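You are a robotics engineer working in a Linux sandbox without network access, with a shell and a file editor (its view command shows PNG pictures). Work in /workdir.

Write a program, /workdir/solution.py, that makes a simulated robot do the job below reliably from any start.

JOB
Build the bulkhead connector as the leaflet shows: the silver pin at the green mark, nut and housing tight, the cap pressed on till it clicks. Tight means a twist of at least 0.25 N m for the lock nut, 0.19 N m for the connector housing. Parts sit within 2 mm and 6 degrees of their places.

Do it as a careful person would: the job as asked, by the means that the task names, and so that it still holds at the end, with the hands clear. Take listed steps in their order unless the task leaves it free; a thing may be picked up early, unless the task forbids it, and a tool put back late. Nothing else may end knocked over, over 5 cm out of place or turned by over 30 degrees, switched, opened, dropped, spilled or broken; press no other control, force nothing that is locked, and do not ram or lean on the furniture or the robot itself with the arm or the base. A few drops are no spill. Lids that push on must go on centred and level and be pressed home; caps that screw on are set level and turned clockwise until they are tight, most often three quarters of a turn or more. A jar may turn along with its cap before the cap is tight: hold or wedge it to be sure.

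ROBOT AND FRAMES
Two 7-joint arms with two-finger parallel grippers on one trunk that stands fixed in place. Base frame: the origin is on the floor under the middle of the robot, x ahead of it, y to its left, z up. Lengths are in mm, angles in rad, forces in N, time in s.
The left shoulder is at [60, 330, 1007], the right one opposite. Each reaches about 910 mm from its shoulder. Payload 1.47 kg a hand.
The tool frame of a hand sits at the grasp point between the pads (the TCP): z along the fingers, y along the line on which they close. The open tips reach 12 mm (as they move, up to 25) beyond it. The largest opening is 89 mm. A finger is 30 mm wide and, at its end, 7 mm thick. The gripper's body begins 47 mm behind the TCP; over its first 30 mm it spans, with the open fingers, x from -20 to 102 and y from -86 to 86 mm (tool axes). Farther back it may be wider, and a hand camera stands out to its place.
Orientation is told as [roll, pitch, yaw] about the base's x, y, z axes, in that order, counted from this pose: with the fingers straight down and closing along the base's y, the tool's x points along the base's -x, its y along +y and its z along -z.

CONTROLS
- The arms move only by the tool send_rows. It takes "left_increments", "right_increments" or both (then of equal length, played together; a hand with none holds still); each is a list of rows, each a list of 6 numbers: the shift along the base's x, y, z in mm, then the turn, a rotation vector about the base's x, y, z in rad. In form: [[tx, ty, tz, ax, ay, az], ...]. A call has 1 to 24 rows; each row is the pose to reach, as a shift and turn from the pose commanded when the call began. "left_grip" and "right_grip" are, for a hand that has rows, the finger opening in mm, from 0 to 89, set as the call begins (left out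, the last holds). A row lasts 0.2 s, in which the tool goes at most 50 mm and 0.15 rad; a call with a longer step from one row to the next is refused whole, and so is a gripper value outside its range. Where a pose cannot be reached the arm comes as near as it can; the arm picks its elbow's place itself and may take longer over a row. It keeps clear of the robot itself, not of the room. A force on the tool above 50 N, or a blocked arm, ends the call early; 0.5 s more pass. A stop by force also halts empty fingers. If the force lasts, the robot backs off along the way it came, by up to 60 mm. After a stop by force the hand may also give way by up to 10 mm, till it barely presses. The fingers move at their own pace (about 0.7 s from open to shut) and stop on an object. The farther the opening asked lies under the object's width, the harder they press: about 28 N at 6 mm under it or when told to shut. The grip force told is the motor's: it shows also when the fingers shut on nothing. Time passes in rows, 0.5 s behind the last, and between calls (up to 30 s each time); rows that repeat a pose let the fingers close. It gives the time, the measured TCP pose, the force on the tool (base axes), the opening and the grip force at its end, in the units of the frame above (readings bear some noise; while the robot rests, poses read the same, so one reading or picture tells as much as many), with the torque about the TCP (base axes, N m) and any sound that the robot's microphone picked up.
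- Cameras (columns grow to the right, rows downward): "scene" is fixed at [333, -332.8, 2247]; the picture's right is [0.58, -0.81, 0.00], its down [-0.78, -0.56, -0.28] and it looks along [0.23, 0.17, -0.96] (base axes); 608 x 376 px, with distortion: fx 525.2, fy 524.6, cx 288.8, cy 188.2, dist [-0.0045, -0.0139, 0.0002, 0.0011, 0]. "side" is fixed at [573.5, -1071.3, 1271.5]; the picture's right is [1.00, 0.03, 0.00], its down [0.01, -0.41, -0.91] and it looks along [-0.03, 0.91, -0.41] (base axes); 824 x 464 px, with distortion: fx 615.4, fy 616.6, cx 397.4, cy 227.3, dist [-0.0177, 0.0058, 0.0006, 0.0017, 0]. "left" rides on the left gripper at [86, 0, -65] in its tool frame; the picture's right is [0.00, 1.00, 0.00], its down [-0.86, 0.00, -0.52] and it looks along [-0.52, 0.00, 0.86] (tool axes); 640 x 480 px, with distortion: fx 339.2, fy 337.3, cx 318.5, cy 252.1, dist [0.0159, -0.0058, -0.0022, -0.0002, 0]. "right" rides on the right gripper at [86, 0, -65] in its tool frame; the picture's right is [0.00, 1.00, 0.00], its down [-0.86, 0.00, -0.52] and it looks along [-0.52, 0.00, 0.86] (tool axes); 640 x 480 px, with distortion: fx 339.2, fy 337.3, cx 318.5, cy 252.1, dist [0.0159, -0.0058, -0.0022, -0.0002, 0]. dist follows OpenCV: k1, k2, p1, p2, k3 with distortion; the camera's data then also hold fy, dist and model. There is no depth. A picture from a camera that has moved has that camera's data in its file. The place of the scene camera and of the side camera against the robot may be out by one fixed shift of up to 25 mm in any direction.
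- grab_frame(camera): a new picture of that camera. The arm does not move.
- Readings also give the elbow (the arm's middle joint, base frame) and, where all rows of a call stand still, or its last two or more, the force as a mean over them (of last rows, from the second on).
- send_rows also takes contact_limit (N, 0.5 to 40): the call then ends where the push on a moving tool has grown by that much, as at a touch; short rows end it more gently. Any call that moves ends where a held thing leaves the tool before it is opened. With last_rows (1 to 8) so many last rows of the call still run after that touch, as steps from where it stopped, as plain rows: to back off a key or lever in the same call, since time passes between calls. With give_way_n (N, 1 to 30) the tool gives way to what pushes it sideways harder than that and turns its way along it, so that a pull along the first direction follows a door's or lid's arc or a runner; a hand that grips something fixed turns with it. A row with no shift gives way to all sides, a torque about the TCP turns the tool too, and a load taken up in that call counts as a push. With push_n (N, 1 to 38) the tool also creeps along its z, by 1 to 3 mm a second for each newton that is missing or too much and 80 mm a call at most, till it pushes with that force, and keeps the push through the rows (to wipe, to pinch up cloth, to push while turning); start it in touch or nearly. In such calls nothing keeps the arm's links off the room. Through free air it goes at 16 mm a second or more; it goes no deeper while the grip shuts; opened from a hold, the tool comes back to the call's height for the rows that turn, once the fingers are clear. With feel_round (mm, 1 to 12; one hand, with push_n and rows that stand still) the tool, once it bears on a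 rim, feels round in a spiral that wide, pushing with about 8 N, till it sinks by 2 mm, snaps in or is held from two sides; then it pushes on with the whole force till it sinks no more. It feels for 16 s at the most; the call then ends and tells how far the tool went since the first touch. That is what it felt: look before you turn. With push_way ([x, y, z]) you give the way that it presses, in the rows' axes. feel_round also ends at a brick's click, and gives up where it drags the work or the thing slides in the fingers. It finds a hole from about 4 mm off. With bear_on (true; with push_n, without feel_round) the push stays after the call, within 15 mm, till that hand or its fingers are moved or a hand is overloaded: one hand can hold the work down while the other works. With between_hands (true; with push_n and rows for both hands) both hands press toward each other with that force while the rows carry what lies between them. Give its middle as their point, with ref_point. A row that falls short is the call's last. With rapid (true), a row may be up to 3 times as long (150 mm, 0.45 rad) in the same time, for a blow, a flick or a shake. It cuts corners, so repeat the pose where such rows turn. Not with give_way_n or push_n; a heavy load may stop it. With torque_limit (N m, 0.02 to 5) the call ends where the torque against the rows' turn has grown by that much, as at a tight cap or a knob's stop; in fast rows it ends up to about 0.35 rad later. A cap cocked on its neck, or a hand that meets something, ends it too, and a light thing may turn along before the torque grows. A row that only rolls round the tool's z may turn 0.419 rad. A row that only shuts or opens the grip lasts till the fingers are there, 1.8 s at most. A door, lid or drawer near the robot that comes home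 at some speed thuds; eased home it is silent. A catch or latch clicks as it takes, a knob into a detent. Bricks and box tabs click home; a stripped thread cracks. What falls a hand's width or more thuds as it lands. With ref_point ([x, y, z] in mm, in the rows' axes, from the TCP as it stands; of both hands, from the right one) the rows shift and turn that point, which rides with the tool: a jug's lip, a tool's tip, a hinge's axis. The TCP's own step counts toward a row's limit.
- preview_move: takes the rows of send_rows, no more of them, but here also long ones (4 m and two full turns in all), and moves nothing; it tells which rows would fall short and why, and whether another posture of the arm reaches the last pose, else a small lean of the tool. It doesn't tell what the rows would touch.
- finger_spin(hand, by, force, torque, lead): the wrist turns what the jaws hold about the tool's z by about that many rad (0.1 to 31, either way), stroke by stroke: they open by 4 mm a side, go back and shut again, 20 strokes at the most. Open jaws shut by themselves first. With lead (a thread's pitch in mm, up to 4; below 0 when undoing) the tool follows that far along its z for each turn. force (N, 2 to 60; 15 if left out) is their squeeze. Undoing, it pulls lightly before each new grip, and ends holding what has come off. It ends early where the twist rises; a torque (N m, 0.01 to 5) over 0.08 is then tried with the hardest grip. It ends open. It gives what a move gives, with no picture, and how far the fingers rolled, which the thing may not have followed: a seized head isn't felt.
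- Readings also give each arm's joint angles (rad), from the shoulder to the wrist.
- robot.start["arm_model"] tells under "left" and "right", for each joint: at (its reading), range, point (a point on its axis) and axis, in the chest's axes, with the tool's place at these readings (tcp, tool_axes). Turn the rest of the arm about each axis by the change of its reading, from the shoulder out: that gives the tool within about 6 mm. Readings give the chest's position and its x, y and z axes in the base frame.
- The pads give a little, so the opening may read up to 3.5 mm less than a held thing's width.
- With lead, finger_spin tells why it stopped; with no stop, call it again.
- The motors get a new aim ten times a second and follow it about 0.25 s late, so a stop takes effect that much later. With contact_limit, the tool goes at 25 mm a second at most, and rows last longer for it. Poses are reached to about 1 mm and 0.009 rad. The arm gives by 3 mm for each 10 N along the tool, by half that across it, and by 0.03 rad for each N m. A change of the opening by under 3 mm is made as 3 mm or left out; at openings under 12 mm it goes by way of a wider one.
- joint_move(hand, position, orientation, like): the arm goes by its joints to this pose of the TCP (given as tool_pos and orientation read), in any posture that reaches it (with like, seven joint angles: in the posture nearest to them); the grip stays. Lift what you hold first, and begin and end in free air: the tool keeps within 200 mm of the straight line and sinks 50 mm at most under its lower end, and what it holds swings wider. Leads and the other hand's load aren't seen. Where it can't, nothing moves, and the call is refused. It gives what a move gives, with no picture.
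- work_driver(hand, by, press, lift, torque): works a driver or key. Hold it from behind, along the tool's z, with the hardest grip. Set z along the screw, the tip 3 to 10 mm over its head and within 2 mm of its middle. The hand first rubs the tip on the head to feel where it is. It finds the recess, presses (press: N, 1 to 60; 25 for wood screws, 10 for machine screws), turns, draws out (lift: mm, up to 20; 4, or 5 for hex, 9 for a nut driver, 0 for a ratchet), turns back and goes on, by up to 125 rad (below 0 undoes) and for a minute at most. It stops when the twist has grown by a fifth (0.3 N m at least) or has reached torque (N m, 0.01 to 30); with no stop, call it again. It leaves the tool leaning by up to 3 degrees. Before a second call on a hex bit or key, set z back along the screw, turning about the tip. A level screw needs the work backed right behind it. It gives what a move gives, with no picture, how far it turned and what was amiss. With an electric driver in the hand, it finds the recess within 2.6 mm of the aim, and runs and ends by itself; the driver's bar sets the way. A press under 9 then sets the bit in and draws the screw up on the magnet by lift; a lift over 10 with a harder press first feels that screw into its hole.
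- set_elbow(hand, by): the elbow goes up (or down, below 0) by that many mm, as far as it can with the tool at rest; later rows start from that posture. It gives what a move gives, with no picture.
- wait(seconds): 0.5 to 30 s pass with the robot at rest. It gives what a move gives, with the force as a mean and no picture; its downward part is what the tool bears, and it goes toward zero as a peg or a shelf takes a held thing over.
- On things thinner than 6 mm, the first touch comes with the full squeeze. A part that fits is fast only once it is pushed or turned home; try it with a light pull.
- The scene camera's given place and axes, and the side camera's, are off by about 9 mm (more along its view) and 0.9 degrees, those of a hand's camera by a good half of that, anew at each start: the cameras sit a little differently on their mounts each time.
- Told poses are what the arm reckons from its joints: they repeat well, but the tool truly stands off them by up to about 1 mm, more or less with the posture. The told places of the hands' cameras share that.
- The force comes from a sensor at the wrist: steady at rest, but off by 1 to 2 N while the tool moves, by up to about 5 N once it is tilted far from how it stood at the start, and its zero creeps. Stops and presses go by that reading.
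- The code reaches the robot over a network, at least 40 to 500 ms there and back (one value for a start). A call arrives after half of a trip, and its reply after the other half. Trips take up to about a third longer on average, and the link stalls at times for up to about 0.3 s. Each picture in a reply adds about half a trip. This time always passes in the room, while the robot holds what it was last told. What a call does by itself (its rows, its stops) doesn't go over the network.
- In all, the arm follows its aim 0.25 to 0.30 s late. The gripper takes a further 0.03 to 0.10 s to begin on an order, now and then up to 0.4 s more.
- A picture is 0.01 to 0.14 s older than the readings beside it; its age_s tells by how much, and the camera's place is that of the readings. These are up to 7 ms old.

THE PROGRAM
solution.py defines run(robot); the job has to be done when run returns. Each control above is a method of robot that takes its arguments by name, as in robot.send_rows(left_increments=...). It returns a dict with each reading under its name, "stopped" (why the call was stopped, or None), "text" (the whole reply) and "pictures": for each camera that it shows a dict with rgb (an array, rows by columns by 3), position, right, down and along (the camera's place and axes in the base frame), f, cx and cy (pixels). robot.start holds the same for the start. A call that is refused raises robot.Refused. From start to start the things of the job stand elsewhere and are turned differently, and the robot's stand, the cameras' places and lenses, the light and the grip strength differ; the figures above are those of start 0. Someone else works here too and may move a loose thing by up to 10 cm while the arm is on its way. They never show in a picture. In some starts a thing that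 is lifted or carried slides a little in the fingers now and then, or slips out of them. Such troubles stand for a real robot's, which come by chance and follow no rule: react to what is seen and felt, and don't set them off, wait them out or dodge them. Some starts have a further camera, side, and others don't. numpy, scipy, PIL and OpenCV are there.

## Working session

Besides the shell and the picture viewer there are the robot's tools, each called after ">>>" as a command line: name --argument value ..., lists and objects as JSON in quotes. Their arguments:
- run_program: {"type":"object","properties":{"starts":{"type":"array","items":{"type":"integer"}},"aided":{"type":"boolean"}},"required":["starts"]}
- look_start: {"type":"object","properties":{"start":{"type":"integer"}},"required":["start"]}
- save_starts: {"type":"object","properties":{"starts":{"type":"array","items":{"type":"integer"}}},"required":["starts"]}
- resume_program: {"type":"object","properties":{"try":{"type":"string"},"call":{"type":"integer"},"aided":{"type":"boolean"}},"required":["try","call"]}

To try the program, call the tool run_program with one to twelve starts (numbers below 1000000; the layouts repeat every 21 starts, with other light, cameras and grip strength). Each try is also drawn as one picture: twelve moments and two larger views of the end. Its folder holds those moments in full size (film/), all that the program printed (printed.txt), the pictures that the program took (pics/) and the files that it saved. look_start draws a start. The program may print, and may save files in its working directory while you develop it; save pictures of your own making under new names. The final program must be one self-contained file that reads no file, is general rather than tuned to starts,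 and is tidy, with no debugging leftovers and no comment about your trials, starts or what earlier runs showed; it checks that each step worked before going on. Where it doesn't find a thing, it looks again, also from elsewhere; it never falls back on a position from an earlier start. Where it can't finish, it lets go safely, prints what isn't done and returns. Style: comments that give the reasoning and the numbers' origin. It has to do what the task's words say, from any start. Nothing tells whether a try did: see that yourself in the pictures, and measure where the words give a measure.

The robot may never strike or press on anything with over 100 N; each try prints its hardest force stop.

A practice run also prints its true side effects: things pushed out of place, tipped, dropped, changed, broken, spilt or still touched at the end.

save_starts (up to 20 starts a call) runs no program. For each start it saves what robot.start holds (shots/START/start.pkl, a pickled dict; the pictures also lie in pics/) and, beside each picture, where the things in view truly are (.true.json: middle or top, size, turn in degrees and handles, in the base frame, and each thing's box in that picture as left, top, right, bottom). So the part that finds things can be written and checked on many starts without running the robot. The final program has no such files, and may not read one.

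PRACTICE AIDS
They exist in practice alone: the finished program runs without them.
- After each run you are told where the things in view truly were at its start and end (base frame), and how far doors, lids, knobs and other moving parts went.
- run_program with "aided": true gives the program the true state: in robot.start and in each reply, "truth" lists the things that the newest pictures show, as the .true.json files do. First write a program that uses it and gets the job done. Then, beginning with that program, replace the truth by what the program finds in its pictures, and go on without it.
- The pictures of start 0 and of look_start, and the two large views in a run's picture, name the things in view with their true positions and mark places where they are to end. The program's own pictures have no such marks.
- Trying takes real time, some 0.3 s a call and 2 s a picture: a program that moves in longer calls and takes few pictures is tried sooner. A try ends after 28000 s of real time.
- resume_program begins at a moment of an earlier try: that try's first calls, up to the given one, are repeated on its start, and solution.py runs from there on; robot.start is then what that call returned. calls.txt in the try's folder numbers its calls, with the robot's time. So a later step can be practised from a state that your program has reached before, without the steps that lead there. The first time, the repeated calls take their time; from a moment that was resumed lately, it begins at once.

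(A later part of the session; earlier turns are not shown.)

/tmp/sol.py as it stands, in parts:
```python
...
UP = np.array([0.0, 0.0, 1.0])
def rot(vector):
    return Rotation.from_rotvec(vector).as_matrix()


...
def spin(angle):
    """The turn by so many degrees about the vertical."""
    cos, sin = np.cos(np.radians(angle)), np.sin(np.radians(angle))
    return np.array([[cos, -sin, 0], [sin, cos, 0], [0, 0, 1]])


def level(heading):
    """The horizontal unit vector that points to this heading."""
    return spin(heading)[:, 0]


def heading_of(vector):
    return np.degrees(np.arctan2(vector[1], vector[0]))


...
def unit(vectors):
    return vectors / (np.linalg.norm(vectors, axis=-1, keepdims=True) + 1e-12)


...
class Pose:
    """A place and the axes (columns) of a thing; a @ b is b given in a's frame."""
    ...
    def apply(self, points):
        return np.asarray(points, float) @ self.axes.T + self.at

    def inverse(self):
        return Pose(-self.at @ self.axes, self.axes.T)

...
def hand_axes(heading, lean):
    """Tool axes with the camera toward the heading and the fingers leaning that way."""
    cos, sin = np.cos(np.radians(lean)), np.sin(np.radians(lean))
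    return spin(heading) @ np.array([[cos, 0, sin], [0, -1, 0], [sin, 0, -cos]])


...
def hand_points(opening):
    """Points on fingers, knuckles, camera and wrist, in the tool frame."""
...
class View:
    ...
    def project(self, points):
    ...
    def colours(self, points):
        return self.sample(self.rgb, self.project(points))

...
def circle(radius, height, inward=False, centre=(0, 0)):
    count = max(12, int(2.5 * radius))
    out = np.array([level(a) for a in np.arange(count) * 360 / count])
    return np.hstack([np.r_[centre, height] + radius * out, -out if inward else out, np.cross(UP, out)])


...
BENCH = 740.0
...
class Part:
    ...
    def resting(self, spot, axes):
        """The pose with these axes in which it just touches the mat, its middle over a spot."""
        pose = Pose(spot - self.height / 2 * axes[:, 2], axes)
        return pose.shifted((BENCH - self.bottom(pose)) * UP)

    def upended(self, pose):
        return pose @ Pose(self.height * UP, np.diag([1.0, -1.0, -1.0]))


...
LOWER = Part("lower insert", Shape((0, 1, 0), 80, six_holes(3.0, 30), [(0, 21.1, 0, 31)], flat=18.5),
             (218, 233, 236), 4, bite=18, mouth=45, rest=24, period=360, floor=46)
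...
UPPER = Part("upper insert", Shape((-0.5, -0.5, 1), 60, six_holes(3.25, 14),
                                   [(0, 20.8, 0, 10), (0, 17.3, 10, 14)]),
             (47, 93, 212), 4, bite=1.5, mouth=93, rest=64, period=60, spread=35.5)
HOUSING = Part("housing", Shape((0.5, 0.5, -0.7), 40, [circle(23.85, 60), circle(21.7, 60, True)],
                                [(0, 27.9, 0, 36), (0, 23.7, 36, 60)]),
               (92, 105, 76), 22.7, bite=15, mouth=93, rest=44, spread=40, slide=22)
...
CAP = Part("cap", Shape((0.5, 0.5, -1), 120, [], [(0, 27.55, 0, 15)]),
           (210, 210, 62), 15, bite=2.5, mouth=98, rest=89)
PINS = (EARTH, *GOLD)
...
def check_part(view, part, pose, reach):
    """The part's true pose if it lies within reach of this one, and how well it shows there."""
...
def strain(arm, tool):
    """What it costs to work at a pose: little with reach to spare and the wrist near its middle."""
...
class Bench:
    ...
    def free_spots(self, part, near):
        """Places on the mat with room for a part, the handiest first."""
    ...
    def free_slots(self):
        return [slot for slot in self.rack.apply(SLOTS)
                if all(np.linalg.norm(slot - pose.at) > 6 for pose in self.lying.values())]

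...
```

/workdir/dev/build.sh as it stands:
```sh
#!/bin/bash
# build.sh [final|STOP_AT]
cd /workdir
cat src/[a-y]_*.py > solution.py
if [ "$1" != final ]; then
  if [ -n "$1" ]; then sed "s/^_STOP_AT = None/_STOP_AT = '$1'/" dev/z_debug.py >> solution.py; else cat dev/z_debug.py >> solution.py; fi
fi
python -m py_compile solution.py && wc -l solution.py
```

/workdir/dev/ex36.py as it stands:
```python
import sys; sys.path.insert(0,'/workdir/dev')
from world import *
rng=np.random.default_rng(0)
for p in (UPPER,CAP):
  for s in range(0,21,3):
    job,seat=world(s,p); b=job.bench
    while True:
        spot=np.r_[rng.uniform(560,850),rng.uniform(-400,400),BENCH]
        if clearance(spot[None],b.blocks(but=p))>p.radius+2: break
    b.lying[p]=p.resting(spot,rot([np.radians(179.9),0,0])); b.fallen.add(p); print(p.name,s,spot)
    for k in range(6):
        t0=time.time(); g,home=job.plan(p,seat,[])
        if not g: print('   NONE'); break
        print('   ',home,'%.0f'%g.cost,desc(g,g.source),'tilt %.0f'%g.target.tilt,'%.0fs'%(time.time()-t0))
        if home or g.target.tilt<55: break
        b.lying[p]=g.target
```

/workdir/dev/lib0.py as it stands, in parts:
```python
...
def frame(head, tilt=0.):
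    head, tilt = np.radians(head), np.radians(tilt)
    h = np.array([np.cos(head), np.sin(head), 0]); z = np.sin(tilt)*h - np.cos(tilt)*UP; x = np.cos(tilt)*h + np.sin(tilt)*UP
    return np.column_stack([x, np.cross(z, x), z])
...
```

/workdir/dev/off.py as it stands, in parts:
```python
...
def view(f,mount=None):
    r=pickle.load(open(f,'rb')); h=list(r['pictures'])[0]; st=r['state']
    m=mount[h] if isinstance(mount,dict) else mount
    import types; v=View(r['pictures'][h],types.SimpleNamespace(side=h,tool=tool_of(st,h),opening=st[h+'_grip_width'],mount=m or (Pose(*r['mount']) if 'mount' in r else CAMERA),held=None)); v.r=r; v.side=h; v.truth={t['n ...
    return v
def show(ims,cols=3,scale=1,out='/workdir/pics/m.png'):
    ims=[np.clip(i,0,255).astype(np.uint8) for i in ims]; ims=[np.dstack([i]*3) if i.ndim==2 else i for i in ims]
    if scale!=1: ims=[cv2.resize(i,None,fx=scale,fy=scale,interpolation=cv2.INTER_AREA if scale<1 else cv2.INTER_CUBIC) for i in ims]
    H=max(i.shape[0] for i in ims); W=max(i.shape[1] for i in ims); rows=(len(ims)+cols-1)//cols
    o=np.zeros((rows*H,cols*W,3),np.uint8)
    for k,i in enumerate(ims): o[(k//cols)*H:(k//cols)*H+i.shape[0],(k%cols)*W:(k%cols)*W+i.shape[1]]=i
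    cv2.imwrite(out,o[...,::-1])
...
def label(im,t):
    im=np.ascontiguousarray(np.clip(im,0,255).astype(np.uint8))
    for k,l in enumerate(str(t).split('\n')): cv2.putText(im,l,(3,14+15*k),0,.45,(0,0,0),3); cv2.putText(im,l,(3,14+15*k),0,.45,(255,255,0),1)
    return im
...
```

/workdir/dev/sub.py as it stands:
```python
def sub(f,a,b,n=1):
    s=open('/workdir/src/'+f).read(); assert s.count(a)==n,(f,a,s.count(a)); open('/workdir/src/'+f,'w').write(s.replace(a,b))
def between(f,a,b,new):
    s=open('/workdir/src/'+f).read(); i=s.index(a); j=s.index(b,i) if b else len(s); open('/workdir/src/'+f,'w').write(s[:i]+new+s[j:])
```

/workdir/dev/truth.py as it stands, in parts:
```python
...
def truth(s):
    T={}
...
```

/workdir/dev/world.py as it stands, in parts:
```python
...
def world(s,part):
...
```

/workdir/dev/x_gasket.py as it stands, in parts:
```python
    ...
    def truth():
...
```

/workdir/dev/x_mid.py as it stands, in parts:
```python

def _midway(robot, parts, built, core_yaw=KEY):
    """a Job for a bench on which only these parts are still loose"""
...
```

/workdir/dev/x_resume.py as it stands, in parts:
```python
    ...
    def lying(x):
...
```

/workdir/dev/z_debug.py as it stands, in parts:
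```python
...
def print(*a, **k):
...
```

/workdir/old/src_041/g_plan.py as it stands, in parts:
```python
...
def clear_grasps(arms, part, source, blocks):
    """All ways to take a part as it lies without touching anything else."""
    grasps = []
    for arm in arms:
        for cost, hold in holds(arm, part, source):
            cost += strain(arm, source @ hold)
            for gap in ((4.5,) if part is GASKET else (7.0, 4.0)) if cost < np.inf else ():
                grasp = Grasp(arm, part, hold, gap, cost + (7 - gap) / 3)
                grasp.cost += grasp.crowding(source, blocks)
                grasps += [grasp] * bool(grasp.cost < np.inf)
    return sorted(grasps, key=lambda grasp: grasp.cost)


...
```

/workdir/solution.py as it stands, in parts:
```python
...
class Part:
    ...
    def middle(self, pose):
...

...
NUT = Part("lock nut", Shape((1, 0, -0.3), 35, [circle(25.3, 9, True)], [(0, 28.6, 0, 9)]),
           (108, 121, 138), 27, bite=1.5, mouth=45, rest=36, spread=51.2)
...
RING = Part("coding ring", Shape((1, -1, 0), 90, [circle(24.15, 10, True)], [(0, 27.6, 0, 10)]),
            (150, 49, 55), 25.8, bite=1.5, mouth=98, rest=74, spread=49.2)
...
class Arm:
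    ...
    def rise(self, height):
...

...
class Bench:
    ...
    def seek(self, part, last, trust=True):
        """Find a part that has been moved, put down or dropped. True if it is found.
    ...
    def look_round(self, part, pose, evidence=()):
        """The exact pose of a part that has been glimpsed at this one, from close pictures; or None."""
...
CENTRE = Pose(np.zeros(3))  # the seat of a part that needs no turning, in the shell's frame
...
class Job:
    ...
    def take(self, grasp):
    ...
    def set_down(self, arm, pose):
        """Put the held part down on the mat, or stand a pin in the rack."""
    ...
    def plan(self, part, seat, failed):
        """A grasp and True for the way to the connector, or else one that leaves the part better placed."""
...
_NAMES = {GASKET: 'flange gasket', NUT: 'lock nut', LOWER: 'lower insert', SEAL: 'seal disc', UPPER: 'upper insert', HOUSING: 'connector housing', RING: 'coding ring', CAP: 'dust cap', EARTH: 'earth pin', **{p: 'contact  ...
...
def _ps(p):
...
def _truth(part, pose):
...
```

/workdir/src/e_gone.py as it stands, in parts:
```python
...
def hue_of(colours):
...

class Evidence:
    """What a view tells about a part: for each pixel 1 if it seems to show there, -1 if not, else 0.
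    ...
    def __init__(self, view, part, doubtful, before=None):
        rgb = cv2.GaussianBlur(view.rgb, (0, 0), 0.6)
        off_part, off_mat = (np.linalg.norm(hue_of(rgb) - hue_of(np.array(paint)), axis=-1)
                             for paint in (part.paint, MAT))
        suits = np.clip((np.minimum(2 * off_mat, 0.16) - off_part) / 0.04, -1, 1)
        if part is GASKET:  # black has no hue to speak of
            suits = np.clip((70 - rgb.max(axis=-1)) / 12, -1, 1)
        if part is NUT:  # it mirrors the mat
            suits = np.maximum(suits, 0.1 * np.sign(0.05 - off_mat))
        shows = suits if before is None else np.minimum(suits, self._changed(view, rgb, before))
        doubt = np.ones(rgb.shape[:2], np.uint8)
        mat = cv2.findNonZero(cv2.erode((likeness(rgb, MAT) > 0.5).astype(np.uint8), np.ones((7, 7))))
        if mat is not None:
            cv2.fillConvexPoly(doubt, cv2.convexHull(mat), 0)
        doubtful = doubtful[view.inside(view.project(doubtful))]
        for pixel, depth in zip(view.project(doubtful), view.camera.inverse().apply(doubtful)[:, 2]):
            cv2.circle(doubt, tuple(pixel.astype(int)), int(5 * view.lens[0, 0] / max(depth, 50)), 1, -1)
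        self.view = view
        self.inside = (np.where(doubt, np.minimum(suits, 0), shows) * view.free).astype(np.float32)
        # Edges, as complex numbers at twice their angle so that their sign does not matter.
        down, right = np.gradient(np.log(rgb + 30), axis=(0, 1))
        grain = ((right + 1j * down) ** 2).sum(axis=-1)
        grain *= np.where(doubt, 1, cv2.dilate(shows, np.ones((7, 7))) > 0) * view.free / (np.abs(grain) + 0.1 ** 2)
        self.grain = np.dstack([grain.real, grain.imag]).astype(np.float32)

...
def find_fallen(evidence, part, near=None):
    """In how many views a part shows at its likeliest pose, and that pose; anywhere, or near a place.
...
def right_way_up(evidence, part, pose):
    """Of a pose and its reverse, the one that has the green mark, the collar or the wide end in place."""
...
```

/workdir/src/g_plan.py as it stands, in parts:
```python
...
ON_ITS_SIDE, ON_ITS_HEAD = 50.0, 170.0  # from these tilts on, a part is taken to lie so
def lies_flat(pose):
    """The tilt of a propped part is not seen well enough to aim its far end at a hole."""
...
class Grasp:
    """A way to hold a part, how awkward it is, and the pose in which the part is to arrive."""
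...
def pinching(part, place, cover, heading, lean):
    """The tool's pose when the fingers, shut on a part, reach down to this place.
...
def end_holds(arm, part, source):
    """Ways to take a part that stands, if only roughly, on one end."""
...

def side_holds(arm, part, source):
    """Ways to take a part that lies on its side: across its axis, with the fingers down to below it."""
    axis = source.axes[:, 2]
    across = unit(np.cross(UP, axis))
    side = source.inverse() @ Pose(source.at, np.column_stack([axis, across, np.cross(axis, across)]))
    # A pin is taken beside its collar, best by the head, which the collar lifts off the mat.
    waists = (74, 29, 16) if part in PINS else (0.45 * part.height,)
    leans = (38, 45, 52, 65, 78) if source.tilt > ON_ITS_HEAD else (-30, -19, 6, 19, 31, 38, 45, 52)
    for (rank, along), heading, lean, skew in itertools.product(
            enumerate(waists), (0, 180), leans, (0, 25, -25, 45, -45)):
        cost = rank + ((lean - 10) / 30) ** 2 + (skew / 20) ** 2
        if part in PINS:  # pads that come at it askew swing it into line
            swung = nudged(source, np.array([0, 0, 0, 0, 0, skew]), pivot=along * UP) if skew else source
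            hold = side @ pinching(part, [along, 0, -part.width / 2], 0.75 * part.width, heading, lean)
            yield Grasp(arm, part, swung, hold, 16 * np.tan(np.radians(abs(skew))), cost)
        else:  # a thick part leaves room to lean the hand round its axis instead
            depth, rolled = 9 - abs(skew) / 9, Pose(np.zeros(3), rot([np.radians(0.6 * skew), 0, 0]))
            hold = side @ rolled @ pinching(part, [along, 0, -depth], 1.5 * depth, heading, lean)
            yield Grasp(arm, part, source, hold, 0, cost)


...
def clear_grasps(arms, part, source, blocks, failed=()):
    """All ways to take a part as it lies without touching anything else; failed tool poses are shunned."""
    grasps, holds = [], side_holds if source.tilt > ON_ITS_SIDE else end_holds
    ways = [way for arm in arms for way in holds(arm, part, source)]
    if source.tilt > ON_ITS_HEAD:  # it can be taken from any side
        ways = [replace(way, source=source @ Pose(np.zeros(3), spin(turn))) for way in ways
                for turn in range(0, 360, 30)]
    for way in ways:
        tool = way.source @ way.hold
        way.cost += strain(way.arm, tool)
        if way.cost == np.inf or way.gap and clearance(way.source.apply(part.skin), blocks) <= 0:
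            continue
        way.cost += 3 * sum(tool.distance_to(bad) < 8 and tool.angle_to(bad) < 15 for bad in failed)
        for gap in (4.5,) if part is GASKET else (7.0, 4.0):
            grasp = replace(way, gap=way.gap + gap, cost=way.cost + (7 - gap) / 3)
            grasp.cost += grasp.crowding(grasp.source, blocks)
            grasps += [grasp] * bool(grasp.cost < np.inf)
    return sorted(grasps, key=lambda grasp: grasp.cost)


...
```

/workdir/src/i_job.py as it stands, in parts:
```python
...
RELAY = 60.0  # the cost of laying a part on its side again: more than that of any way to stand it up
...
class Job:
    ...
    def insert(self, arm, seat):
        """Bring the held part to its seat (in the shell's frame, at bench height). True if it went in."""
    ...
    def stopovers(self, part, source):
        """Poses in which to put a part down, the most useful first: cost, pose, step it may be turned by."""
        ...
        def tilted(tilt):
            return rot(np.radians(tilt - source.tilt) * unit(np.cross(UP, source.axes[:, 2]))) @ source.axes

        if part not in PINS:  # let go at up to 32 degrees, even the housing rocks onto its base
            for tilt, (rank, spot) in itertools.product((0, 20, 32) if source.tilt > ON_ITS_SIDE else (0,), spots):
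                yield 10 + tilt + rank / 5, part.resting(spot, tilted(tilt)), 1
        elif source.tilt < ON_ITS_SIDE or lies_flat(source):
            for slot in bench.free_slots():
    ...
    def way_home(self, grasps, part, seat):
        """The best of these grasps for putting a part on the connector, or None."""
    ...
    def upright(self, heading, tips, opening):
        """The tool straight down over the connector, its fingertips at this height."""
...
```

```bash
cd /workdir && cat > dev/ed1.py <<'E'
import sys; sys.path.insert(0,'/workdir/dev')
from sub import *
sub('g_plan.py','''    leans = (38, 45, 52, 65, 78) if source.tilt > ON_ITS_HEAD else (-30, -19, 6, 19, 31, 38, 45, 52)
    for (rank, along), heading, lean, skew in itertools.product(
            enumerate(waists), (0, 180), leans, (0, 25, -25, 45, -45)):
''','''    for (rank, along), heading, lean, skew in itertools.product(
            enumerate(waists), (0, 180), (-30, -19, 6, 19, 31, 38, 45, 52), (0, 25, -25, 45, -45)):
''')
sub('g_plan.py','''    grasps, holds = [], side_holds if source.tilt > ON_ITS_SIDE else end_holds
    ways = [way for arm in arms for way in holds(arm, part, source)]
    if source.tilt > ON_ITS_HEAD:  # it can be taken from any side
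        ways = [replace(way, source=source @ Pose(np.zeros(3), spin(turn))) for way in ways
                for turn in range(0, 360, 30)]
    for way in ways:
''','''    grasps = []
    holds = head_holds if source.tilt > ON_ITS_HEAD else side_holds if source.tilt > ON_ITS_SIDE else end_holds
    for way in (way for arm in arms for way in holds(arm, part, source)):
''')
sub('g_plan.py','''def side_holds(''','''def head_holds(arm, part, source):
    """Ways to take a part that lies upside down: the same as if it were upright."""
    for way in end_holds(arm, part, part.upended(source)):
        yield replace(way, source=source, hold=source.inverse() @ way.source @ way.hold)


def side_holds(''')
sub('i_job.py','''            return rot(np.radians(tilt - source.tilt) * unit(np.cross(UP, source.axes[:, 2]))) @ source.axes

        if part not in PINS:  # let go at up to 32 degrees, even the housing rocks onto its base
            for tilt, (rank, spot) in itertools.product((0, 20, 32) if source.tilt > ON_ITS_SIDE else (0,), spots):
                yield 10 + tilt + rank / 5, part.resting(spot, tilted(tilt)), 1
''','''            return rot(np.radians(tilt - source.tilt) * level(heading_of(source.axes[:, 2]) + 90)) @ source.axes

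        if part not in PINS:  # let go well short of its point of balance, it rocks onto its base
            balance = np.degrees(np.arctan2(part.radius, part.height / 2))
            for share, (rank, spot) in itertools.product((0, 0.45, 0.75) if source.tilt > ON_ITS_SIDE else (0,), spots):
                yield 10 + 43 * share + rank / 5, part.resting(spot, tilted(share * balance)), 1
''')
E
python dev/ed1.py; sed -i 's/for p in (UPPER,CAP)/for p in (UPPER,CAP,LOWER,HOUSING)/; s/range(0,21,3)/range(0,21,5)/; s/range(6)/range(4)/' dev/ex36.py; python dev/ex36.py
```

```text
Still running in the background as job /tmp/bash_jobs.1000/2e1c097420e8 (pid 14709).
```

```bash
sleep 60; cat /tmp/bash_jobs.1000/2e1c097420e8/stdout | head -80; ls /tmp/bash_jobs.1000/2e1c097420e8; nproc
```

```text
pid
stderr
stdout
waiter
2
```

```bash
cd /workdir; kill -- -$(cat /tmp/bash_jobs.1000/2e1c097420e8/pid); sleep 1; timeout 280 python -u dev/ex36.py
```

```text
upper insert 0 [ 744.72 -184.17  740.  ]
    False 0 right h5 lean 19 -> h-23 lean 19 gap 7 to [ 580. -175.  754.] spare 105 243 tilt 180 22s
    False 0 left h-43 lean 19 -> h-44 lean 19 gap 7 to [ 580. -175.  754.] spare 81 82 tilt 180 40s
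    False 0 left h-44 lean 19 -> h-44 lean 19 gap 7 to [ 580. -175.  754.] spare 82 82 tilt 180 40s
    False 0 left h-44 lean 19 -> h-44 lean 19 gap 7 to [ 580. -175.  754.] spare 82 82 tilt 180 40s
upper insert 5 [ 571.88 -386.78  740.  ]
    False 1 right h25 lean 12 -> h35 lean 12 gap 7 to [ 580. -375.  754.] spare 254 243 tilt 180 27s
    False 1 right h25 lean 12 -> h35 lean 12 gap 7 to [ 580. -375.  754.] spare 248 243 tilt 180 30s
    False 1 right h25 lean 12 -> h35 lean 12 gap 7 to [ 580. -375.  754.] spare 248 243 tilt 180 31s
    False 1 right h25 lean 12 -> h35 lean 12 gap 7 to [ 580. -375.  754.] spare 248 243 tilt 180 27s
upper insert 10 [795.85 330.2  740.  ]
    False 22 left h75 lean 52 -> h19 lean -36 gap 7 to [586. 328. 761.] spare 9 59 tilt 90 16s
    False 0 left h30 lean 6 -> h0 lean -30 gap 7 to [585. 328. 757.] spare 226 61 tilt 54 5s
upper insert 15 [735.92 183.6  740.  ]
```

```bash
cd /workdir; cat > dev/ex37.py <<'E'
import sys; sys.path.insert(0,'/workdir/dev')
from world import *
job,seat=world(0,UPPER); b=job.bench; arm=b.arms[1]
for spot in ([580,-375],[660,-375],[740,-375],[580,-175],[700,-100],[800,-330]):
    print(spot)
    for lean in (65,57,52,45,38,-25,-33,-38,-45,-52):
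        row=''
        for h in range(-150,151,10):
            s=strain(arm,Pose(np.r_[spot,BENCH+25.],hand_axes(h,lean))); row+='.' if s==np.inf else str(min(int(s/3),9))
        print('%4d'%lean,row)
for p in (UPPER,CAP,LOWER,HOUSING):
    src=p.resting(np.array([600,-375,BENCH]),rot([np.pi,0,0]))
    for way in head_holds(arm,p,src):
        t=src@way.hold
        if abs(t.yaw-5)>6: continue
        lean=np.degrees(np.arcsin(t.axes[2,0])); out=[]
        for turn in (80,85,90):
            edge=p.resting(src.at,rot(np.radians(turn)*level(t.yaw+90))@src.axes); u=edge@way.hold
            out.append('%.0f:%.1f'%(np.degrees(np.arcsin(u.axes[2,0])),u.apply(hand_points(round(p.width+14)))[:,2].min()-BENCH))
        print(p.name,'lean %.0f low %.1f'%(lean,t.apply(hand_points(round(p.width+14)))[:,2].min()-BENCH),out)
E
python dev/ex37.py
```

```text
[580, -375]
  65 ...............................
  57 ...............................
  52 ...............................
  45 ...............................
  38 ...00....................00....
 -25 ...000000000000000000000000....
 -33 ...000000000000000000000000....
 -38 ...000000000000000000000000....
 -45 ...000000000035531000000000....
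 -52 ...000000002......200000000....
[660, -375]
  65 ...............................
  57 ...............................
  52 ...60....................05....
  45 ...100..................001....
  38 ...1000................0000....
 -25 ...000000000124431000000000....
 -33 ...00000002........30000000....
 -38 ...0000001..........1000000....
 -45 ...000000............100000....
 -52 ...000004............600000....
[740, -375]
  65 ...............................
  57 ...............................
  52 ......1................0.......
  45 ......00..............005......
  38 .....40000..........00001......
 -25 ...00014..............61000....
 -33 ...0001................2000....
 -38 ...0001................4000....
 -45 ...0005.................000....
 -52 ...000..................100....
[580, -175]
  65 ...............................
  57 ...............................
  52 ...............................
  45 .....0......................0..
  38 .....000...................00..
 -25 .....000000000000000000000000..
 -33 .....000000000000000000000000..
 -38 .....000000000012210000000000..
 -45 .....0000000017.....200000000..
 -52 .....00000001........40000000..
[700, -100]
  65 ...............................
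  57 ........5.................6....
  52 ........2.................3....
  45 ........10...............01....
  38 ........1000...........0001....
 -25 .....00001...............10000.
 -33 .....00005...............50000.
 -38 .....0001.................1000.
 -45 .....0001.................1000.
 -52 .....0003.................2000.
[800, -330]
  65 ...............................
  57 ...............................
  52 ........1.............1........
  45 ........10...........01........
  38 ........10000.....00001........
 -25 ...13.....................31...
 -33 ...11.....................11...
 -38 ...01.....................10...
 -45 ...01.....................10...
 -52 ...01.....................10...
upper insert lean 6 low 3.6 ['-74:-60.1', '-79:-67.9', '-84:-75.2']
upper insert lean 12 low 3.6 ['-68:-49.2', '-73:-57.8', '-78:-66.0']
upper insert lean 19 low 3.5 ['-61:-35.5', '-66:-45.0', '-71:-54.1']
upper insert lean 25 low 3.4 ['-55:-26.0', '-60:-36.2', '-65:-46.0']
upper insert lean 31 low 3.3 ['-49:-14.7', '-54:-25.4', '-59:-35.8']
upper insert lean 38 low 3.2 ['-42:-0.2', '-47:-11.3', '-52:-22.3']
upper insert lean 45 low 3.0 ['-35:8.9', '-40:3.8', '-45:-7.6']
upper insert lean 52 low 2.8 ['-28:11.2', '-33:9.3', '-38:7.4']
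upper insert lean 57 low 2.7 ['-23:13.1', '-28:11.1', '-33:9.1']
cap lean 6 low 5.5 ['-74:-53.3', '-79:-61.2', '-84:-68.7']
cap lean 12 low 5.5 ['-68:-42.5', '-73:-51.3', '-78:-59.7']
cap lean 19 low 5.4 ['-61:-29.0', '-66:-38.7', '-71:-48.1']
cap lean 25 low 5.3 ['-55:-19.7', '-60:-30.1', '-65:-40.2']
cap lean 31 low 5.1 ['-49:-8.6', '-54:-19.5', '-59:-30.2']
cap lean 38 low 4.9 ['-42:5.8', '-47:-5.6', '-52:-16.8']
cap lean 45 low 4.7 ['-35:17.1', '-40:9.4', '-45:-2.3']
cap lean 52 low 4.4 ['-28:19.4', '-33:17.2', '-38:13.0']
cap lean 57 low 4.2 ['-23:21.4', '-28:19.0', '-33:16.5']
housing lean 6 low 18.2 ['-74:-54.9', '-79:-61.9', '-84:-68.4']
housing lean 12 low 18.1 ['-68:-44.1', '-73:-52.0', '-78:-59.4']
housing lean 19 low 18.0 ['-61:-30.4', '-66:-39.1', '-71:-47.5']
housing lean 25 low 17.9 ['-55:-17.8', '-60:-27.2', '-65:-36.3']
housing lean 31 low 17.7 ['-49:-4.6', '-54:-14.5', '-59:-24.2']
housing lean 38 low 17.5 ['-42:11.3', '-47:1.1', '-52:-9.2']
housing lean 45 low 17.3 ['-35:24.1', '-40:17.2', '-45:6.6']
housing lean 52 low 17.0 ['-28:26.7', '-33:25.5', '-38:22.1']
housing lean 57 low 16.7 ['-23:27.1', '-28:25.8', '-33:24.4']
```

```bash
cd /workdir && cat > dev/ed2.py <<'E'
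import sys; sys.path.insert(0,'/workdir/dev')
from sub import *
between('g_plan.py','def head_holds(','def side_holds(','''def head_holds(arm, part, source):
    """Ways to take a part that lies upside down, from any side; each is along x in the part's own frame.

    To tip it onto its side the hand swings by nearly a right angle, so it starts with the camera low."""
    for turn, lean in itertools.product(range(0, 360, 10), (-38, -25, 19, 38)):
        hold = part.upended(Pose(np.zeros(3))) @ pinching(part, part.bite * UP, part.height - part.bite, 0, lean)
        yield Grasp(arm, part, source @ Pose(np.zeros(3), spin(turn)), hold, 0, 0)


''')
between('i_job.py','    def stopovers(','    def way_home(','''    def stopovers(self, part, source):
        """Poses in which to put a part down, the most useful first: cost, pose, step it may be turned by."""
        bench = self.bench
        spots = list(enumerate(bench.free_spots(part, source.at)))
        balance = np.degrees(np.arctan2(part.radius, part.height / 2))  # tilted less, it rocks onto its base

        def tilted(tilt):
            return rot(np.radians(tilt - source.tilt) * level(heading_of(source.axes[:, 2]) + 90)) @ source.axes

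        if source.tilt > ON_ITS_HEAD:  # first onto its side, well out, where the hand can lean far
            axes = rot([0, np.radians(90 + (90 - balance) / 3), 0]) @ spin(180)
            for rank, spot in enumerate(bench.free_spots(part, np.r_[760, source.at[1:]])):
                yield rank / 5, part.resting(spot, axes), 1
            yield RELAY, part.resting(spots[0][1], source.axes), 1
            return
        if part not in PINS:
            for share, (rank, spot) in itertools.product((0, 0.45, 0.75) if source.tilt > ON_ITS_SIDE else (0,), spots):
                yield 10 + 43 * share + rank / 5, part.resting(spot, tilted(share * balance)), 1
        elif source.tilt < ON_ITS_SIDE or lies_flat(source):
            for slot in bench.free_slots():
                yield 10, Pose(slot, tilted(0)), 1
        if source.tilt > ON_ITS_SIDE:  # it may have to be laid another way round before it can be stood up
            for (rank, spot), heading in itertools.product(spots, range(0, 360, 30)):
                axes = spin(heading - heading_of(source.axes[:, 2])) @ tilted(90)
                yield RELAY + 2 * rank, part.resting(spot, axes), 360

''')
E
python dev/ed2.py; sed -i 's/        b.lying\[p\]=g.target/        b.lying[p]=g.target if g.target.tilt>170 else p.resting(p.middle(g.target),rot(np.radians(90-g.target.tilt)*level(heading_of(g.target.axes[:,2])+90))@g.target.axes)/' dev/ex36.py; timeout 550 python -u dev/ex36.py
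```

```text
upper insert 0 [ 744.72 -184.17  740.  ]
    False 24 right h-90 lean -25 -> h110 lean 59 gap 4 to [ 653. -325.  762.] spare 39 7 tilt 96 3s
    False 1 right h-70 lean 19 -> h-40 lean -39 gap 7 to [ 581. -328.  751.] spare 156 58 tilt 32 2s
upper insert 5 [ 571.88 -386.78  740.  ]
    False 3 right h20 lean -38 -> h-115 lean 46 gap 7 to [ 593. -375.  762.] spare 49 89 tilt 96 9s
    False 1 right h65 lean 19 -> h35 lean -39 gap 7 to [ 582. -372.  751.] spare 214 55 tilt 32 2s
upper insert 10 [795.85 330.2  740.  ]
    False 5 left h-120 lean -38 -> h109 lean 46 gap 7 to [613. 325. 762.] spare 51 74 tilt 96 5s
    False 1 left h-71 lean 19 -> h39 lean -39 gap 7 to [581. 321. 751.] spare 195 58 tilt 32 2s
upper insert 15 [735.92 183.6  740.  ]
    False 5 left h100 lean -38 -> h93 lean 46 gap 7 to [573. 175. 762.] spare 74 89 tilt 96 6s
    False 2 left h-87 lean 31 -> h23 lean -27 gap 7 to [580. 171. 751.] spare 218 78 tilt 32 2s
upper insert 20 [717.65 348.06 740.  ]
    False 4 left h90 lean -38 -> h112 lean 46 gap 7 to [613. 350. 762.] spare 42 72 tilt 96 5s
    False 1 left h-68 lean 19 -> h-38 lean -39 gap 7 to [581. 347. 751.] spare 196 57 tilt 32 2s
cap 0 [ 796.6  -397.81  740.  ]
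    False 6 right h110 lean -38 -> h-117 lean 47 gap 7 to [ 613. -400.  769.] spare 35 68 tilt 95 7s
    False 1 right h63 lean 19 -> h-47 lean -37 gap 7 to [ 582. -396.  755.] spare 192 60 tilt 34 2s
cap 5 [ 808.65 -373.13  740.  ]
    False 6 right h-120 lean -38 -> h105 lean 47 gap 7 to [ 613. -375.  769.] spare 28 71 tilt 95 4s
    False 1 right h-75 lean 19 -> h-45 lean -37 gap 7 to [ 581. -379.  755.] spare 194 63 tilt 34 2s
cap 10 [ 771.6  -259.48  740.  ]
    False 5 right h-110 lean -38 -> h-112 lean 47 gap 7 to [ 613. -350.  769.] spare 60 71 tilt 95 4s
    False 1 right h68 lean 19 -> h-42 lean -37 gap 7 to [ 582. -346.  755.] spare 196 65 tilt 34 1s
cap 15 [810.32  33.17 740.  ]
    False 5 right h40 lean 38 -> h121 lean 38 gap 7 to [ 580. -225.  755.] spare 23 118 tilt 180 0s
    False 3 right h-39 lean -38 -> h119 lean 47 gap 7 to [ 593. -250.  769.] spare 73 83 tilt 95 7s
    False 1 right h-61 lean 19 -> h-32 lean -37 gap 7 to [ 582. -254.  755.] spare 211 59 tilt 34 2s
cap 20 [ 568.21 -300.57  740.  ]
    False 3 right h90 lean -38 -> h118 lean 47 gap 7 to [573. 150. 769.] spare 180 44 tilt 95 4s
    False 1 left h-62 lean 19 -> h26 lean -37 gap 7 to [582. 196. 755.] spare 244 49 tilt 34 1s
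lower insert 0 [754.48 117.75 740.  ]
    False 4 left h100 lean -38 -> h-115 lean 40 gap 7 to [ 565. -100.  767.] spare 54 84 tilt 102 25s
    False 5 left h-107 lean -29 -> h1 lean 36 gap 7 to [583. -94. 749.] spare 65 129 tilt 24 4s
lower insert 5 [738.46 -93.06 740.  ]
    False 0 right h0 lean 19 -> h-16 lean 19 gap 7 to [ 580. -100.  771.] spare 84 217 tilt 180 0s
    False 2 left h-136 lean -38 -> h-5 lean 40 gap 7 to [ 585. -200.  767.] spare 49 89 tilt 102 32s
    False 4 right h-5 lean -19 -> h124 lean 47 gap 7 to [ 594. -199.  749.] spare 84 77 tilt 24 1s
lower insert 10 [849.19 384.67 740.  ]
    False 0 left h-20 lean 38 -> h-36 lean 38 gap 7 to [789. 381. 771.] spare 61 98 tilt 180 0s
    False 4 left h-116 lean -38 -> h-71 lean 40 gap 7 to [705. 375. 767.] spare 56 99 tilt 102 18s
    False 20 left h-71 lean -30 -> h-106 lean 60 gap 7 to [640. 375. 740.] spare 25 8 tilt 0 2s
lower insert 15 [758.81 120.37 740.  ]
    False 4 left h100 lean -38 -> h38 lean 40 gap 7 to [565. -50. 767.] spare 50 113 tilt 102 24s
    False 5 left h38 lean -19 -> h33 lean 47 gap 7 to [ 575. -129.  749.] spare 59 56 tilt 24 2s
lower insert 20 [759.65 -88.86 740.  ]
    False 6 right h130 lean -38 -> h110 lean 40 gap 7 to [565.  25. 767.] spare 25 128 tilt 102 18s
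    False 18 right h-70 lean 52 -> h107 lean -38 gap 7 to [580.   0. 740.] spare 8 40 tilt 0 2s
housing 0 [700.89 311.59 740.  ]
    False 3 left h-90 lean -38 -> h-76 lean 36 gap 7 to [631. 325. 779.] spare 57 171 tilt 106 21s
    False 5 left h104 lean 52 -> h39 lean -38 gap 7 to [580. 325. 740.] spare 47 55 tilt 0 1s
housing 5 [584.36 266.12 740.  ]
    False 1 left h30 lean -38 -> h-68 lean 36 gap 7 to [631. 400. 779.] spare 44 168 tilt 106 10s
    False 5 left h112 lean 52 -> h-32 lean -38 gap 7 to [580. 400. 740.] spare 41 51 tilt 0 1s
housing 10 [ 788.26 -208.5   740.  ]
    False 4 right h-110 lean -38 -> h68 lean 36 gap 7 to [ 631. -400.  779.] spare 50 168 tilt 106 16s
    False 5 right h-112 lean 52 -> h32 lean -38 gap 7 to [ 580. -400.  740.] spare 41 51 tilt 0 1s
housing 15 [ 814.18 -353.15  740.  ]
    False 4 right h120 lean -38 -> h73 lean 36 gap 7 to [ 691. -350.  779.] spare 40 114 tilt 106 11s
    False 14 right h65 lean -29 -> h-114 lean 60 gap 7 to [ 640. -375.  740.] spare 90 11 tilt 0 1s
housing 20 [690.6  237.06 740.  ]
    False 3 left h-90 lean -38 -> h-85 lean 36 gap 7 to [631. 225. 779.] spare 41 164 tilt 106 23s
    False 5 left h95 lean 45 -> h-86 lean -45 gap 7 to [580. 225. 740.] spare 51 108 tilt 0 1s
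```

```bash
cd /workdir && cat > dev/ed3.py <<'E'
import sys; sys.path.insert(0,'/workdir/dev')
from sub import *
sub('e_gone.py','''        if part is NUT:  # it mirrors the mat
''','''        if part is UPPER:  # its walls, in the shade, are a still deeper blue
            suits = np.maximum(suits, np.clip((hue_of(rgb)[..., 2] - 0.6) / 0.04, -1, 1))
        if part is NUT:  # it mirrors the mat
''')
E
python dev/ed3.py; python - <<'E'
import sys; sys.path.insert(0,'dev')
from off import *
fs=sorted(glob.glob('runs/054_start209/v*.pkl'))[-4:]
ev=[Evidence(view(f),UPPER,np.array([[0,0,0.]])) for f in fs]
s,p=find_fallen(ev,UPPER,near=np.array([733,95,747.])); q=right_way_up(ev,UPPER,p)
print(s,UPPER.middle(p),p.tilt,q.tilt)
E
dev/build.sh; cat dev/x_mid.py >> solution.py; cat >> solution.py <<'E'
def run(robot):
    job = _midway(robot, (UPPER, HOUSING, RING, CAP), 93); b = job.bench
    for part in (UPPER, CAP):
        b.lying[part] = part.upended(b.lying[part]); b.fallen.add(part); _T['step'] = part.name[:3]
        for stage in range(2):
            grasp, home = job.plan(part, CENTRE, []); job.take(grasp); job.set_down(grasp.arm, grasp.target); grasp.arm.rise(70)
            p = b.look_round(part, grasp.target); print(part.name, _ps(grasp.target), _ps(p), p and _truth(part, p), [t for t in _T['now'] if t['name'] == _NAMES[part]])
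            if p is None: p = grasp.target
            if p.axes[:, 2] @ grasp.target.axes[:, 2] < 0: p = part.upended(p); print('wrong way')
            b.lying[part] = p
        b.seek(part, p.at)
E
```

```text
5.578884314688945 [732.52  96.38 750.91] 1.2431411891369333 1.2431411891369333
1906 solution.py
```

>>> resume_program --try "053_start209" --call 323 --aided true

```text
start 209: the program ran to its end; ended at 1089 s after 132 calls; force stops 0; side effects: none; picture: runs/055_start209/film.png
truly, at the start (base frame, mm): flange gasket middle [665.0, 70.0, 756.0], turned -90.0 degrees; lower insert middle [894.0, 84.0, 755.0], turned -4.0 degrees; earth pin middle [685.0, -285.0, 787.0], turned -90.0 degrees; contact pin middle [685.0, -321.0, 785.0], turned -90.0 degrees; contact pin middle [645.0, -249.0, 785.0], turned -90.0 degrees; contact pin middle [645.0, -285.0, 785.0], turned -90.0 degrees; contact pin middle [645.0, -321.0, 785.0], turned -90.0 degrees; contact pin middle [685.0, -249.0, 785.0], turned -90.0 degrees; seal disc middle [790.0, -43.0, 744.0], turned 123.0 degrees; upper insert middle [748.0, 260.0, 747.0], turned -128.0 degrees; coding ring middle [567.0, -203.0, 745.0], turned 12.0 degrees; lock nut middle [590.0, 171.0, 745.0], turned 28.0 degrees; connector housing middle [783.0, -229.0, 770.0], turned -66.0 degrees; dust cap middle [729.0, -392.0, 747.0], turned -49.0 degrees; connector shell middle [665.0, -100.0, 763.0], turned -90.0 degrees
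truly, at the end (base frame, mm): flange gasket middle [665.0, -99.0, 766.0], turned -102.0 degrees; lower insert middle [666.0, -100.0, 779.0], turned -90.0 degrees; earth pin middle [665.0, -112.0, 790.0], turned -89.0 degrees; contact pin middle [675.0, -93.0, 788.0], turned -59.0 degrees; contact pin middle [654.0, -106.0, 788.0], turned -59.0 degrees; contact pin middle [665.0, -88.0, 788.0], turned -91.0 degrees; contact pin middle [675.0, -106.0, 788.0], turned -42.0 degrees; contact pin middle [654.0, -94.0, 788.0], turned -29.0 degrees; seal disc middle [665.0, -100.0, 800.0], turned 151.0 degrees; upper insert middle [577.0, 99.0, 747.0], turned 140.0 degrees; coding ring middle [567.0, -203.0, 745.0], turned 12.0 degrees; lock nut middle [665.0, -100.0, 772.0], turned 43.0 degrees; connector housing middle [783.0, -229.0, 770.0], turned -66.0 degrees; dust cap middle [586.0, -398.0, 747.0], turned -109.0 degrees; connector shell middle [665.0, -100.0, 763.0], turned -90.0 degrees; connector leaflet middle [966.0, -218.0, 873.0], turned -90.0 degrees
upper insert [573.  100.  761.6] yaw -134.0 tilt 96.2 [576.3  95.8 760.8] yaw 134.6 tilt 90.1 err [ 0.3  0.9 -0.2] dyaw 0.6 truetilt 90 [{'name': 'upper insert', 'centre': [571.0, 90.0, 761.0], 'size': [41.0, 41.0, 14.0], 'yaw': 134.0, 'tilt': 90, 'foot_top_z': [732.0, 790.0]}]
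upper insert [582.7 102.6 751. ] yaw 28.4 tilt 32.1 [577.3  99.7 740. ] yaw -100.2 tilt 0.0 err [ 0.3  0.7 -0. ] dyaw -0.2 truetilt 0 [{'name': 'upper insert', 'centre': [577.0, 99.0, 747.0], 'size': [41.0, 41.0, 14.0], 'yaw': 140.0, 'tilt': 0, 'foot_top_z': [740.0, 754.0]}]
cap [ 612.5 -400.   768.7] yaw -117.0 tilt 95.1 [ 611.4 -414.9  766.9] yaw 150.9 tilt 90.0 err [ 0.  -0.3 -1.1] dyaw 0.0 truetilt 90 [{'name': 'dust cap', 'centre': [615.0, -408.0, 768.0], 'size': [55.0, 55.0, 15.0], 'yaw': -29.0, 'tilt': 90, 'foot_top_z': [731.0, 804.0]}]
wrong way
cap [ 582.  -396.3  755.3] yaw 131.2 tilt 33.6 [ 586.4 -398.5  740. ] yaw 106.7 tilt 0.0 err [ 0.4 -0.5  0.5] dyaw 0.0 truetilt 180 [{'name': 'dust cap', 'centre': [586.0, -398.0, 747.0], 'size': [55.0, 55.0, 15.0], 'yaw': -109.0, 'tilt': 180, 'foot_top_z': [740.0, 755.0]}]
```

```bash
cd /workdir && grep -E "look |find_fallen|^ take|SEEK|PRINT" runs/055_start209/log.txt | tail -32 | cut -c1-150; python - <<'E'
import sys; sys.path.insert(0,'dev')
from off import *
ims=[]
for f in sorted(glob.glob('runs/055_start209/v*.pkl'))[14:]:
    v=view(f); nm='upper insert' if 'upp' in f else 'dust cap'
    if nm not in v.truth: continue
    c=v.project(np.array(v.truth[nm]['centre'])); M=np.array([[2,0,140-2*c[0]],[0,2,140-2*c[1]]])
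    ims.append(label(cv2.warpAffine(v.rgb,M,(280,280),flags=cv2.INTER_CUBIC),os.path.basename(f)[:4]))
show(ims,6)
E
```

```text
  look v015_upp_look_at call 54
  look v016_upp_look_at call 56
  look v017_upp_look_at call 58
  look v018_upp_look_at call 61
  find_fallen 5.27 4 [571.3  90.9 760.8] tilt 90
PRINT upper insert [573.  100.  761.6] yaw -134.0 tilt 96.2 [576.3  95.8 760.8] yaw 134.6 tilt 90.1 err [ 0.3  0.9 -0.2] dyaw 0.6 truetilt 90 [{'name'
 take upper insert left h44 lean 31 -> h16 lean -27 gap 7 [576.3  95.8 760.8] yaw 134.6 tilt 90.1 to [582.7 102.6 751. ] cost 1.8 spare 192 52
  look v019_upp_look_at call 74
  look v020_upp_look_at call 76
  look v021_upp_look_at call 78
  look v022_upp_look_at call 81
  find_fallen 5.86 4 [577.1  99.8 747.5] tilt 2
PRINT upper insert [582.7 102.6 751. ] yaw 28.4 tilt 32.1 [577.3  99.7 740. ] yaw -100.2 tilt 0.0 err [ 0.3  0.7 -0. ] dyaw -0.2 truetilt 0 [{'name': 
  look v023_upp_look_at call 83
  SEEK upper insert trust True True fallen False [577.5 100.4 740. ] yaw 19.7 tilt 0.0 axis h2 err [ 0.5  1.4 -0. ] dyaw -0.3 truetilt 0 cpu 1
 take cap right h-0 lean -38 -> h-117 lean 47 gap 7 [ 729.  -391.7  755. ] yaw 0.0 tilt 180.0 to [ 612.5 -400.   768.7] cost 4.3 spare -1 68
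  look v024_cap_look_at call 101
  look v025_cap_look_at call 103
  look v026_cap_look_at call 105
  look v027_cap_look_at call 108
  find_fallen 5.41 4 [ 615.  -408.3  766.9] tilt 90
PRINT cap [ 612.5 -400.   768.7] yaw -117.0 tilt 95.1 [ 611.4 -414.9  766.9] yaw 150.9 tilt 90.0 err [ 0.  -0.3 -1.1] dyaw 0.0 truetilt 90 [{'name': '
PRINT wrong way
 take cap right h62 lean 19 -> h-47 lean -37 gap 7 [ 618.6 -401.7  766.9] yaw 150.9 tilt 90.0 to [ 582.  -396.3  755.3] cost 1.4 spare 188 61
  look v028_cap_look_at call 123
  look v029_cap_look_at call 125
  look v030_cap_look_at call 127
  look v031_cap_look_at call 130
  find_fallen 5.91 4 [ 585.9 -398.3  747.4] tilt 1
PRINT cap [ 582.  -396.3  755.3] yaw 131.2 tilt 33.6 [ 586.4 -398.5  740. ] yaw 106.7 tilt 0.0 err [ 0.4 -0.5  0.5] dyaw 0.0 truetilt 180 [{'name': 'd
  look v032_cap_look_at call 132
  SEEK cap trust True True fallen False [ 586.3 -398.2  740. ] yaw 0.0 tilt 0.0 axis h19 err [ 0.3 -0.2  0.5] dyaw 0.0 truetilt 180 cpu 0
```

View /workdir/pics/m.png

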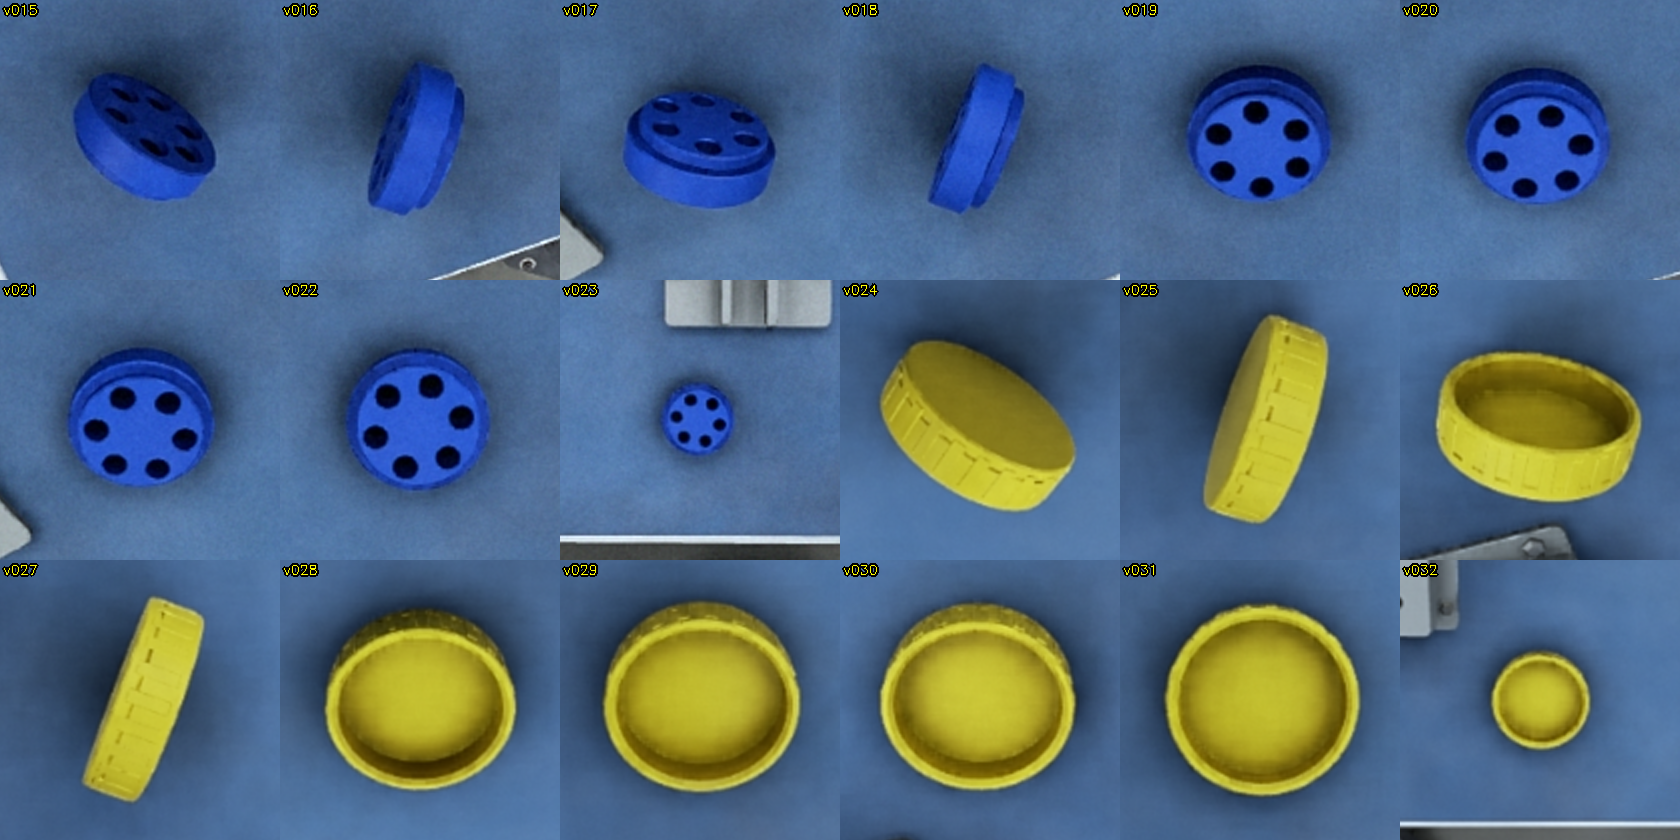

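```bash
cd /workdir && cat > dev/ex38.py <<'E'
import sys; sys.path.insert(0,'/workdir/dev')
from off import *
def ratio(v,part,pose,z,r):
    rim,inner=(np.median(v.colours(pose.apply(circle(q,z)[:,:3])).sum(-1)) for q in (part.radius-1.8,r))
    return rim/inner
for part,nm,step,z,r in ((UPPER,'upper insert','upper_insert_take',10,4),(CAP,'dust cap','cap_take',15,21.5)):
    out=[]
    for f in sorted(glob.glob(f'runs/0[45]*/v*_{step}.pkl')):
        v=view(f)
        if nm not in v.truth or v.truth[nm]['tilt']>2: continue
        s,p=check_part(v,part,Pose(np.r_[v.truth[nm]['centre'][:2],BENCH]),8)
        if p: out.append(ratio(v,part,p,z,r))
    print(nm,len(out),np.percentile(out,[0,5,50,95,100]))
for run,lo,hi,part,nm,z,r in (('054_start209',14,18,UPPER,'upper insert',14,4),('055_start209',18,23,UPPER,'upper insert',10,4),('055_start209',27,32,CAP,'dust cap',15,21.5)):
    for f in sorted(glob.glob(f'runs/{run}/v*.pkl'))[lo:hi]:
        v=view(f); s,p=check_part(v,part,Pose(np.r_[v.truth[nm]['centre'][:2],BENCH]),8)
        p=Pose(np.r_[np.array(v.truth[nm]['centre'][:2])+[0,.8],BENCH])
        print(nm,v.truth[nm]['tilt'],'%.2f'%s,'%.2f'%ratio(v,part,p,z,r))
E
python dev/ex38.py
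```

```text
upper insert 58 [0.67 0.7  0.77 0.82 0.86]
dust cap 54 [0.99 1.   1.01 1.02 1.02]
upper insert 180 0.57 0.98
upper insert 180 0.61 1.01
upper insert 180 0.76 0.99
upper insert 180 0.85 1.00
upper insert 0 0.87 0.62
upper insert 0 0.87 0.77
upper insert 0 0.94 0.74
upper insert 0 0.92 0.71
upper insert 0 0.99 0.67
dust cap 180 0.99 1.88
dust cap 180 0.99 1.74
dust cap 180 1.00 1.72
dust cap 180 0.99 1.71
dust cap 180 1.00 1.44
```

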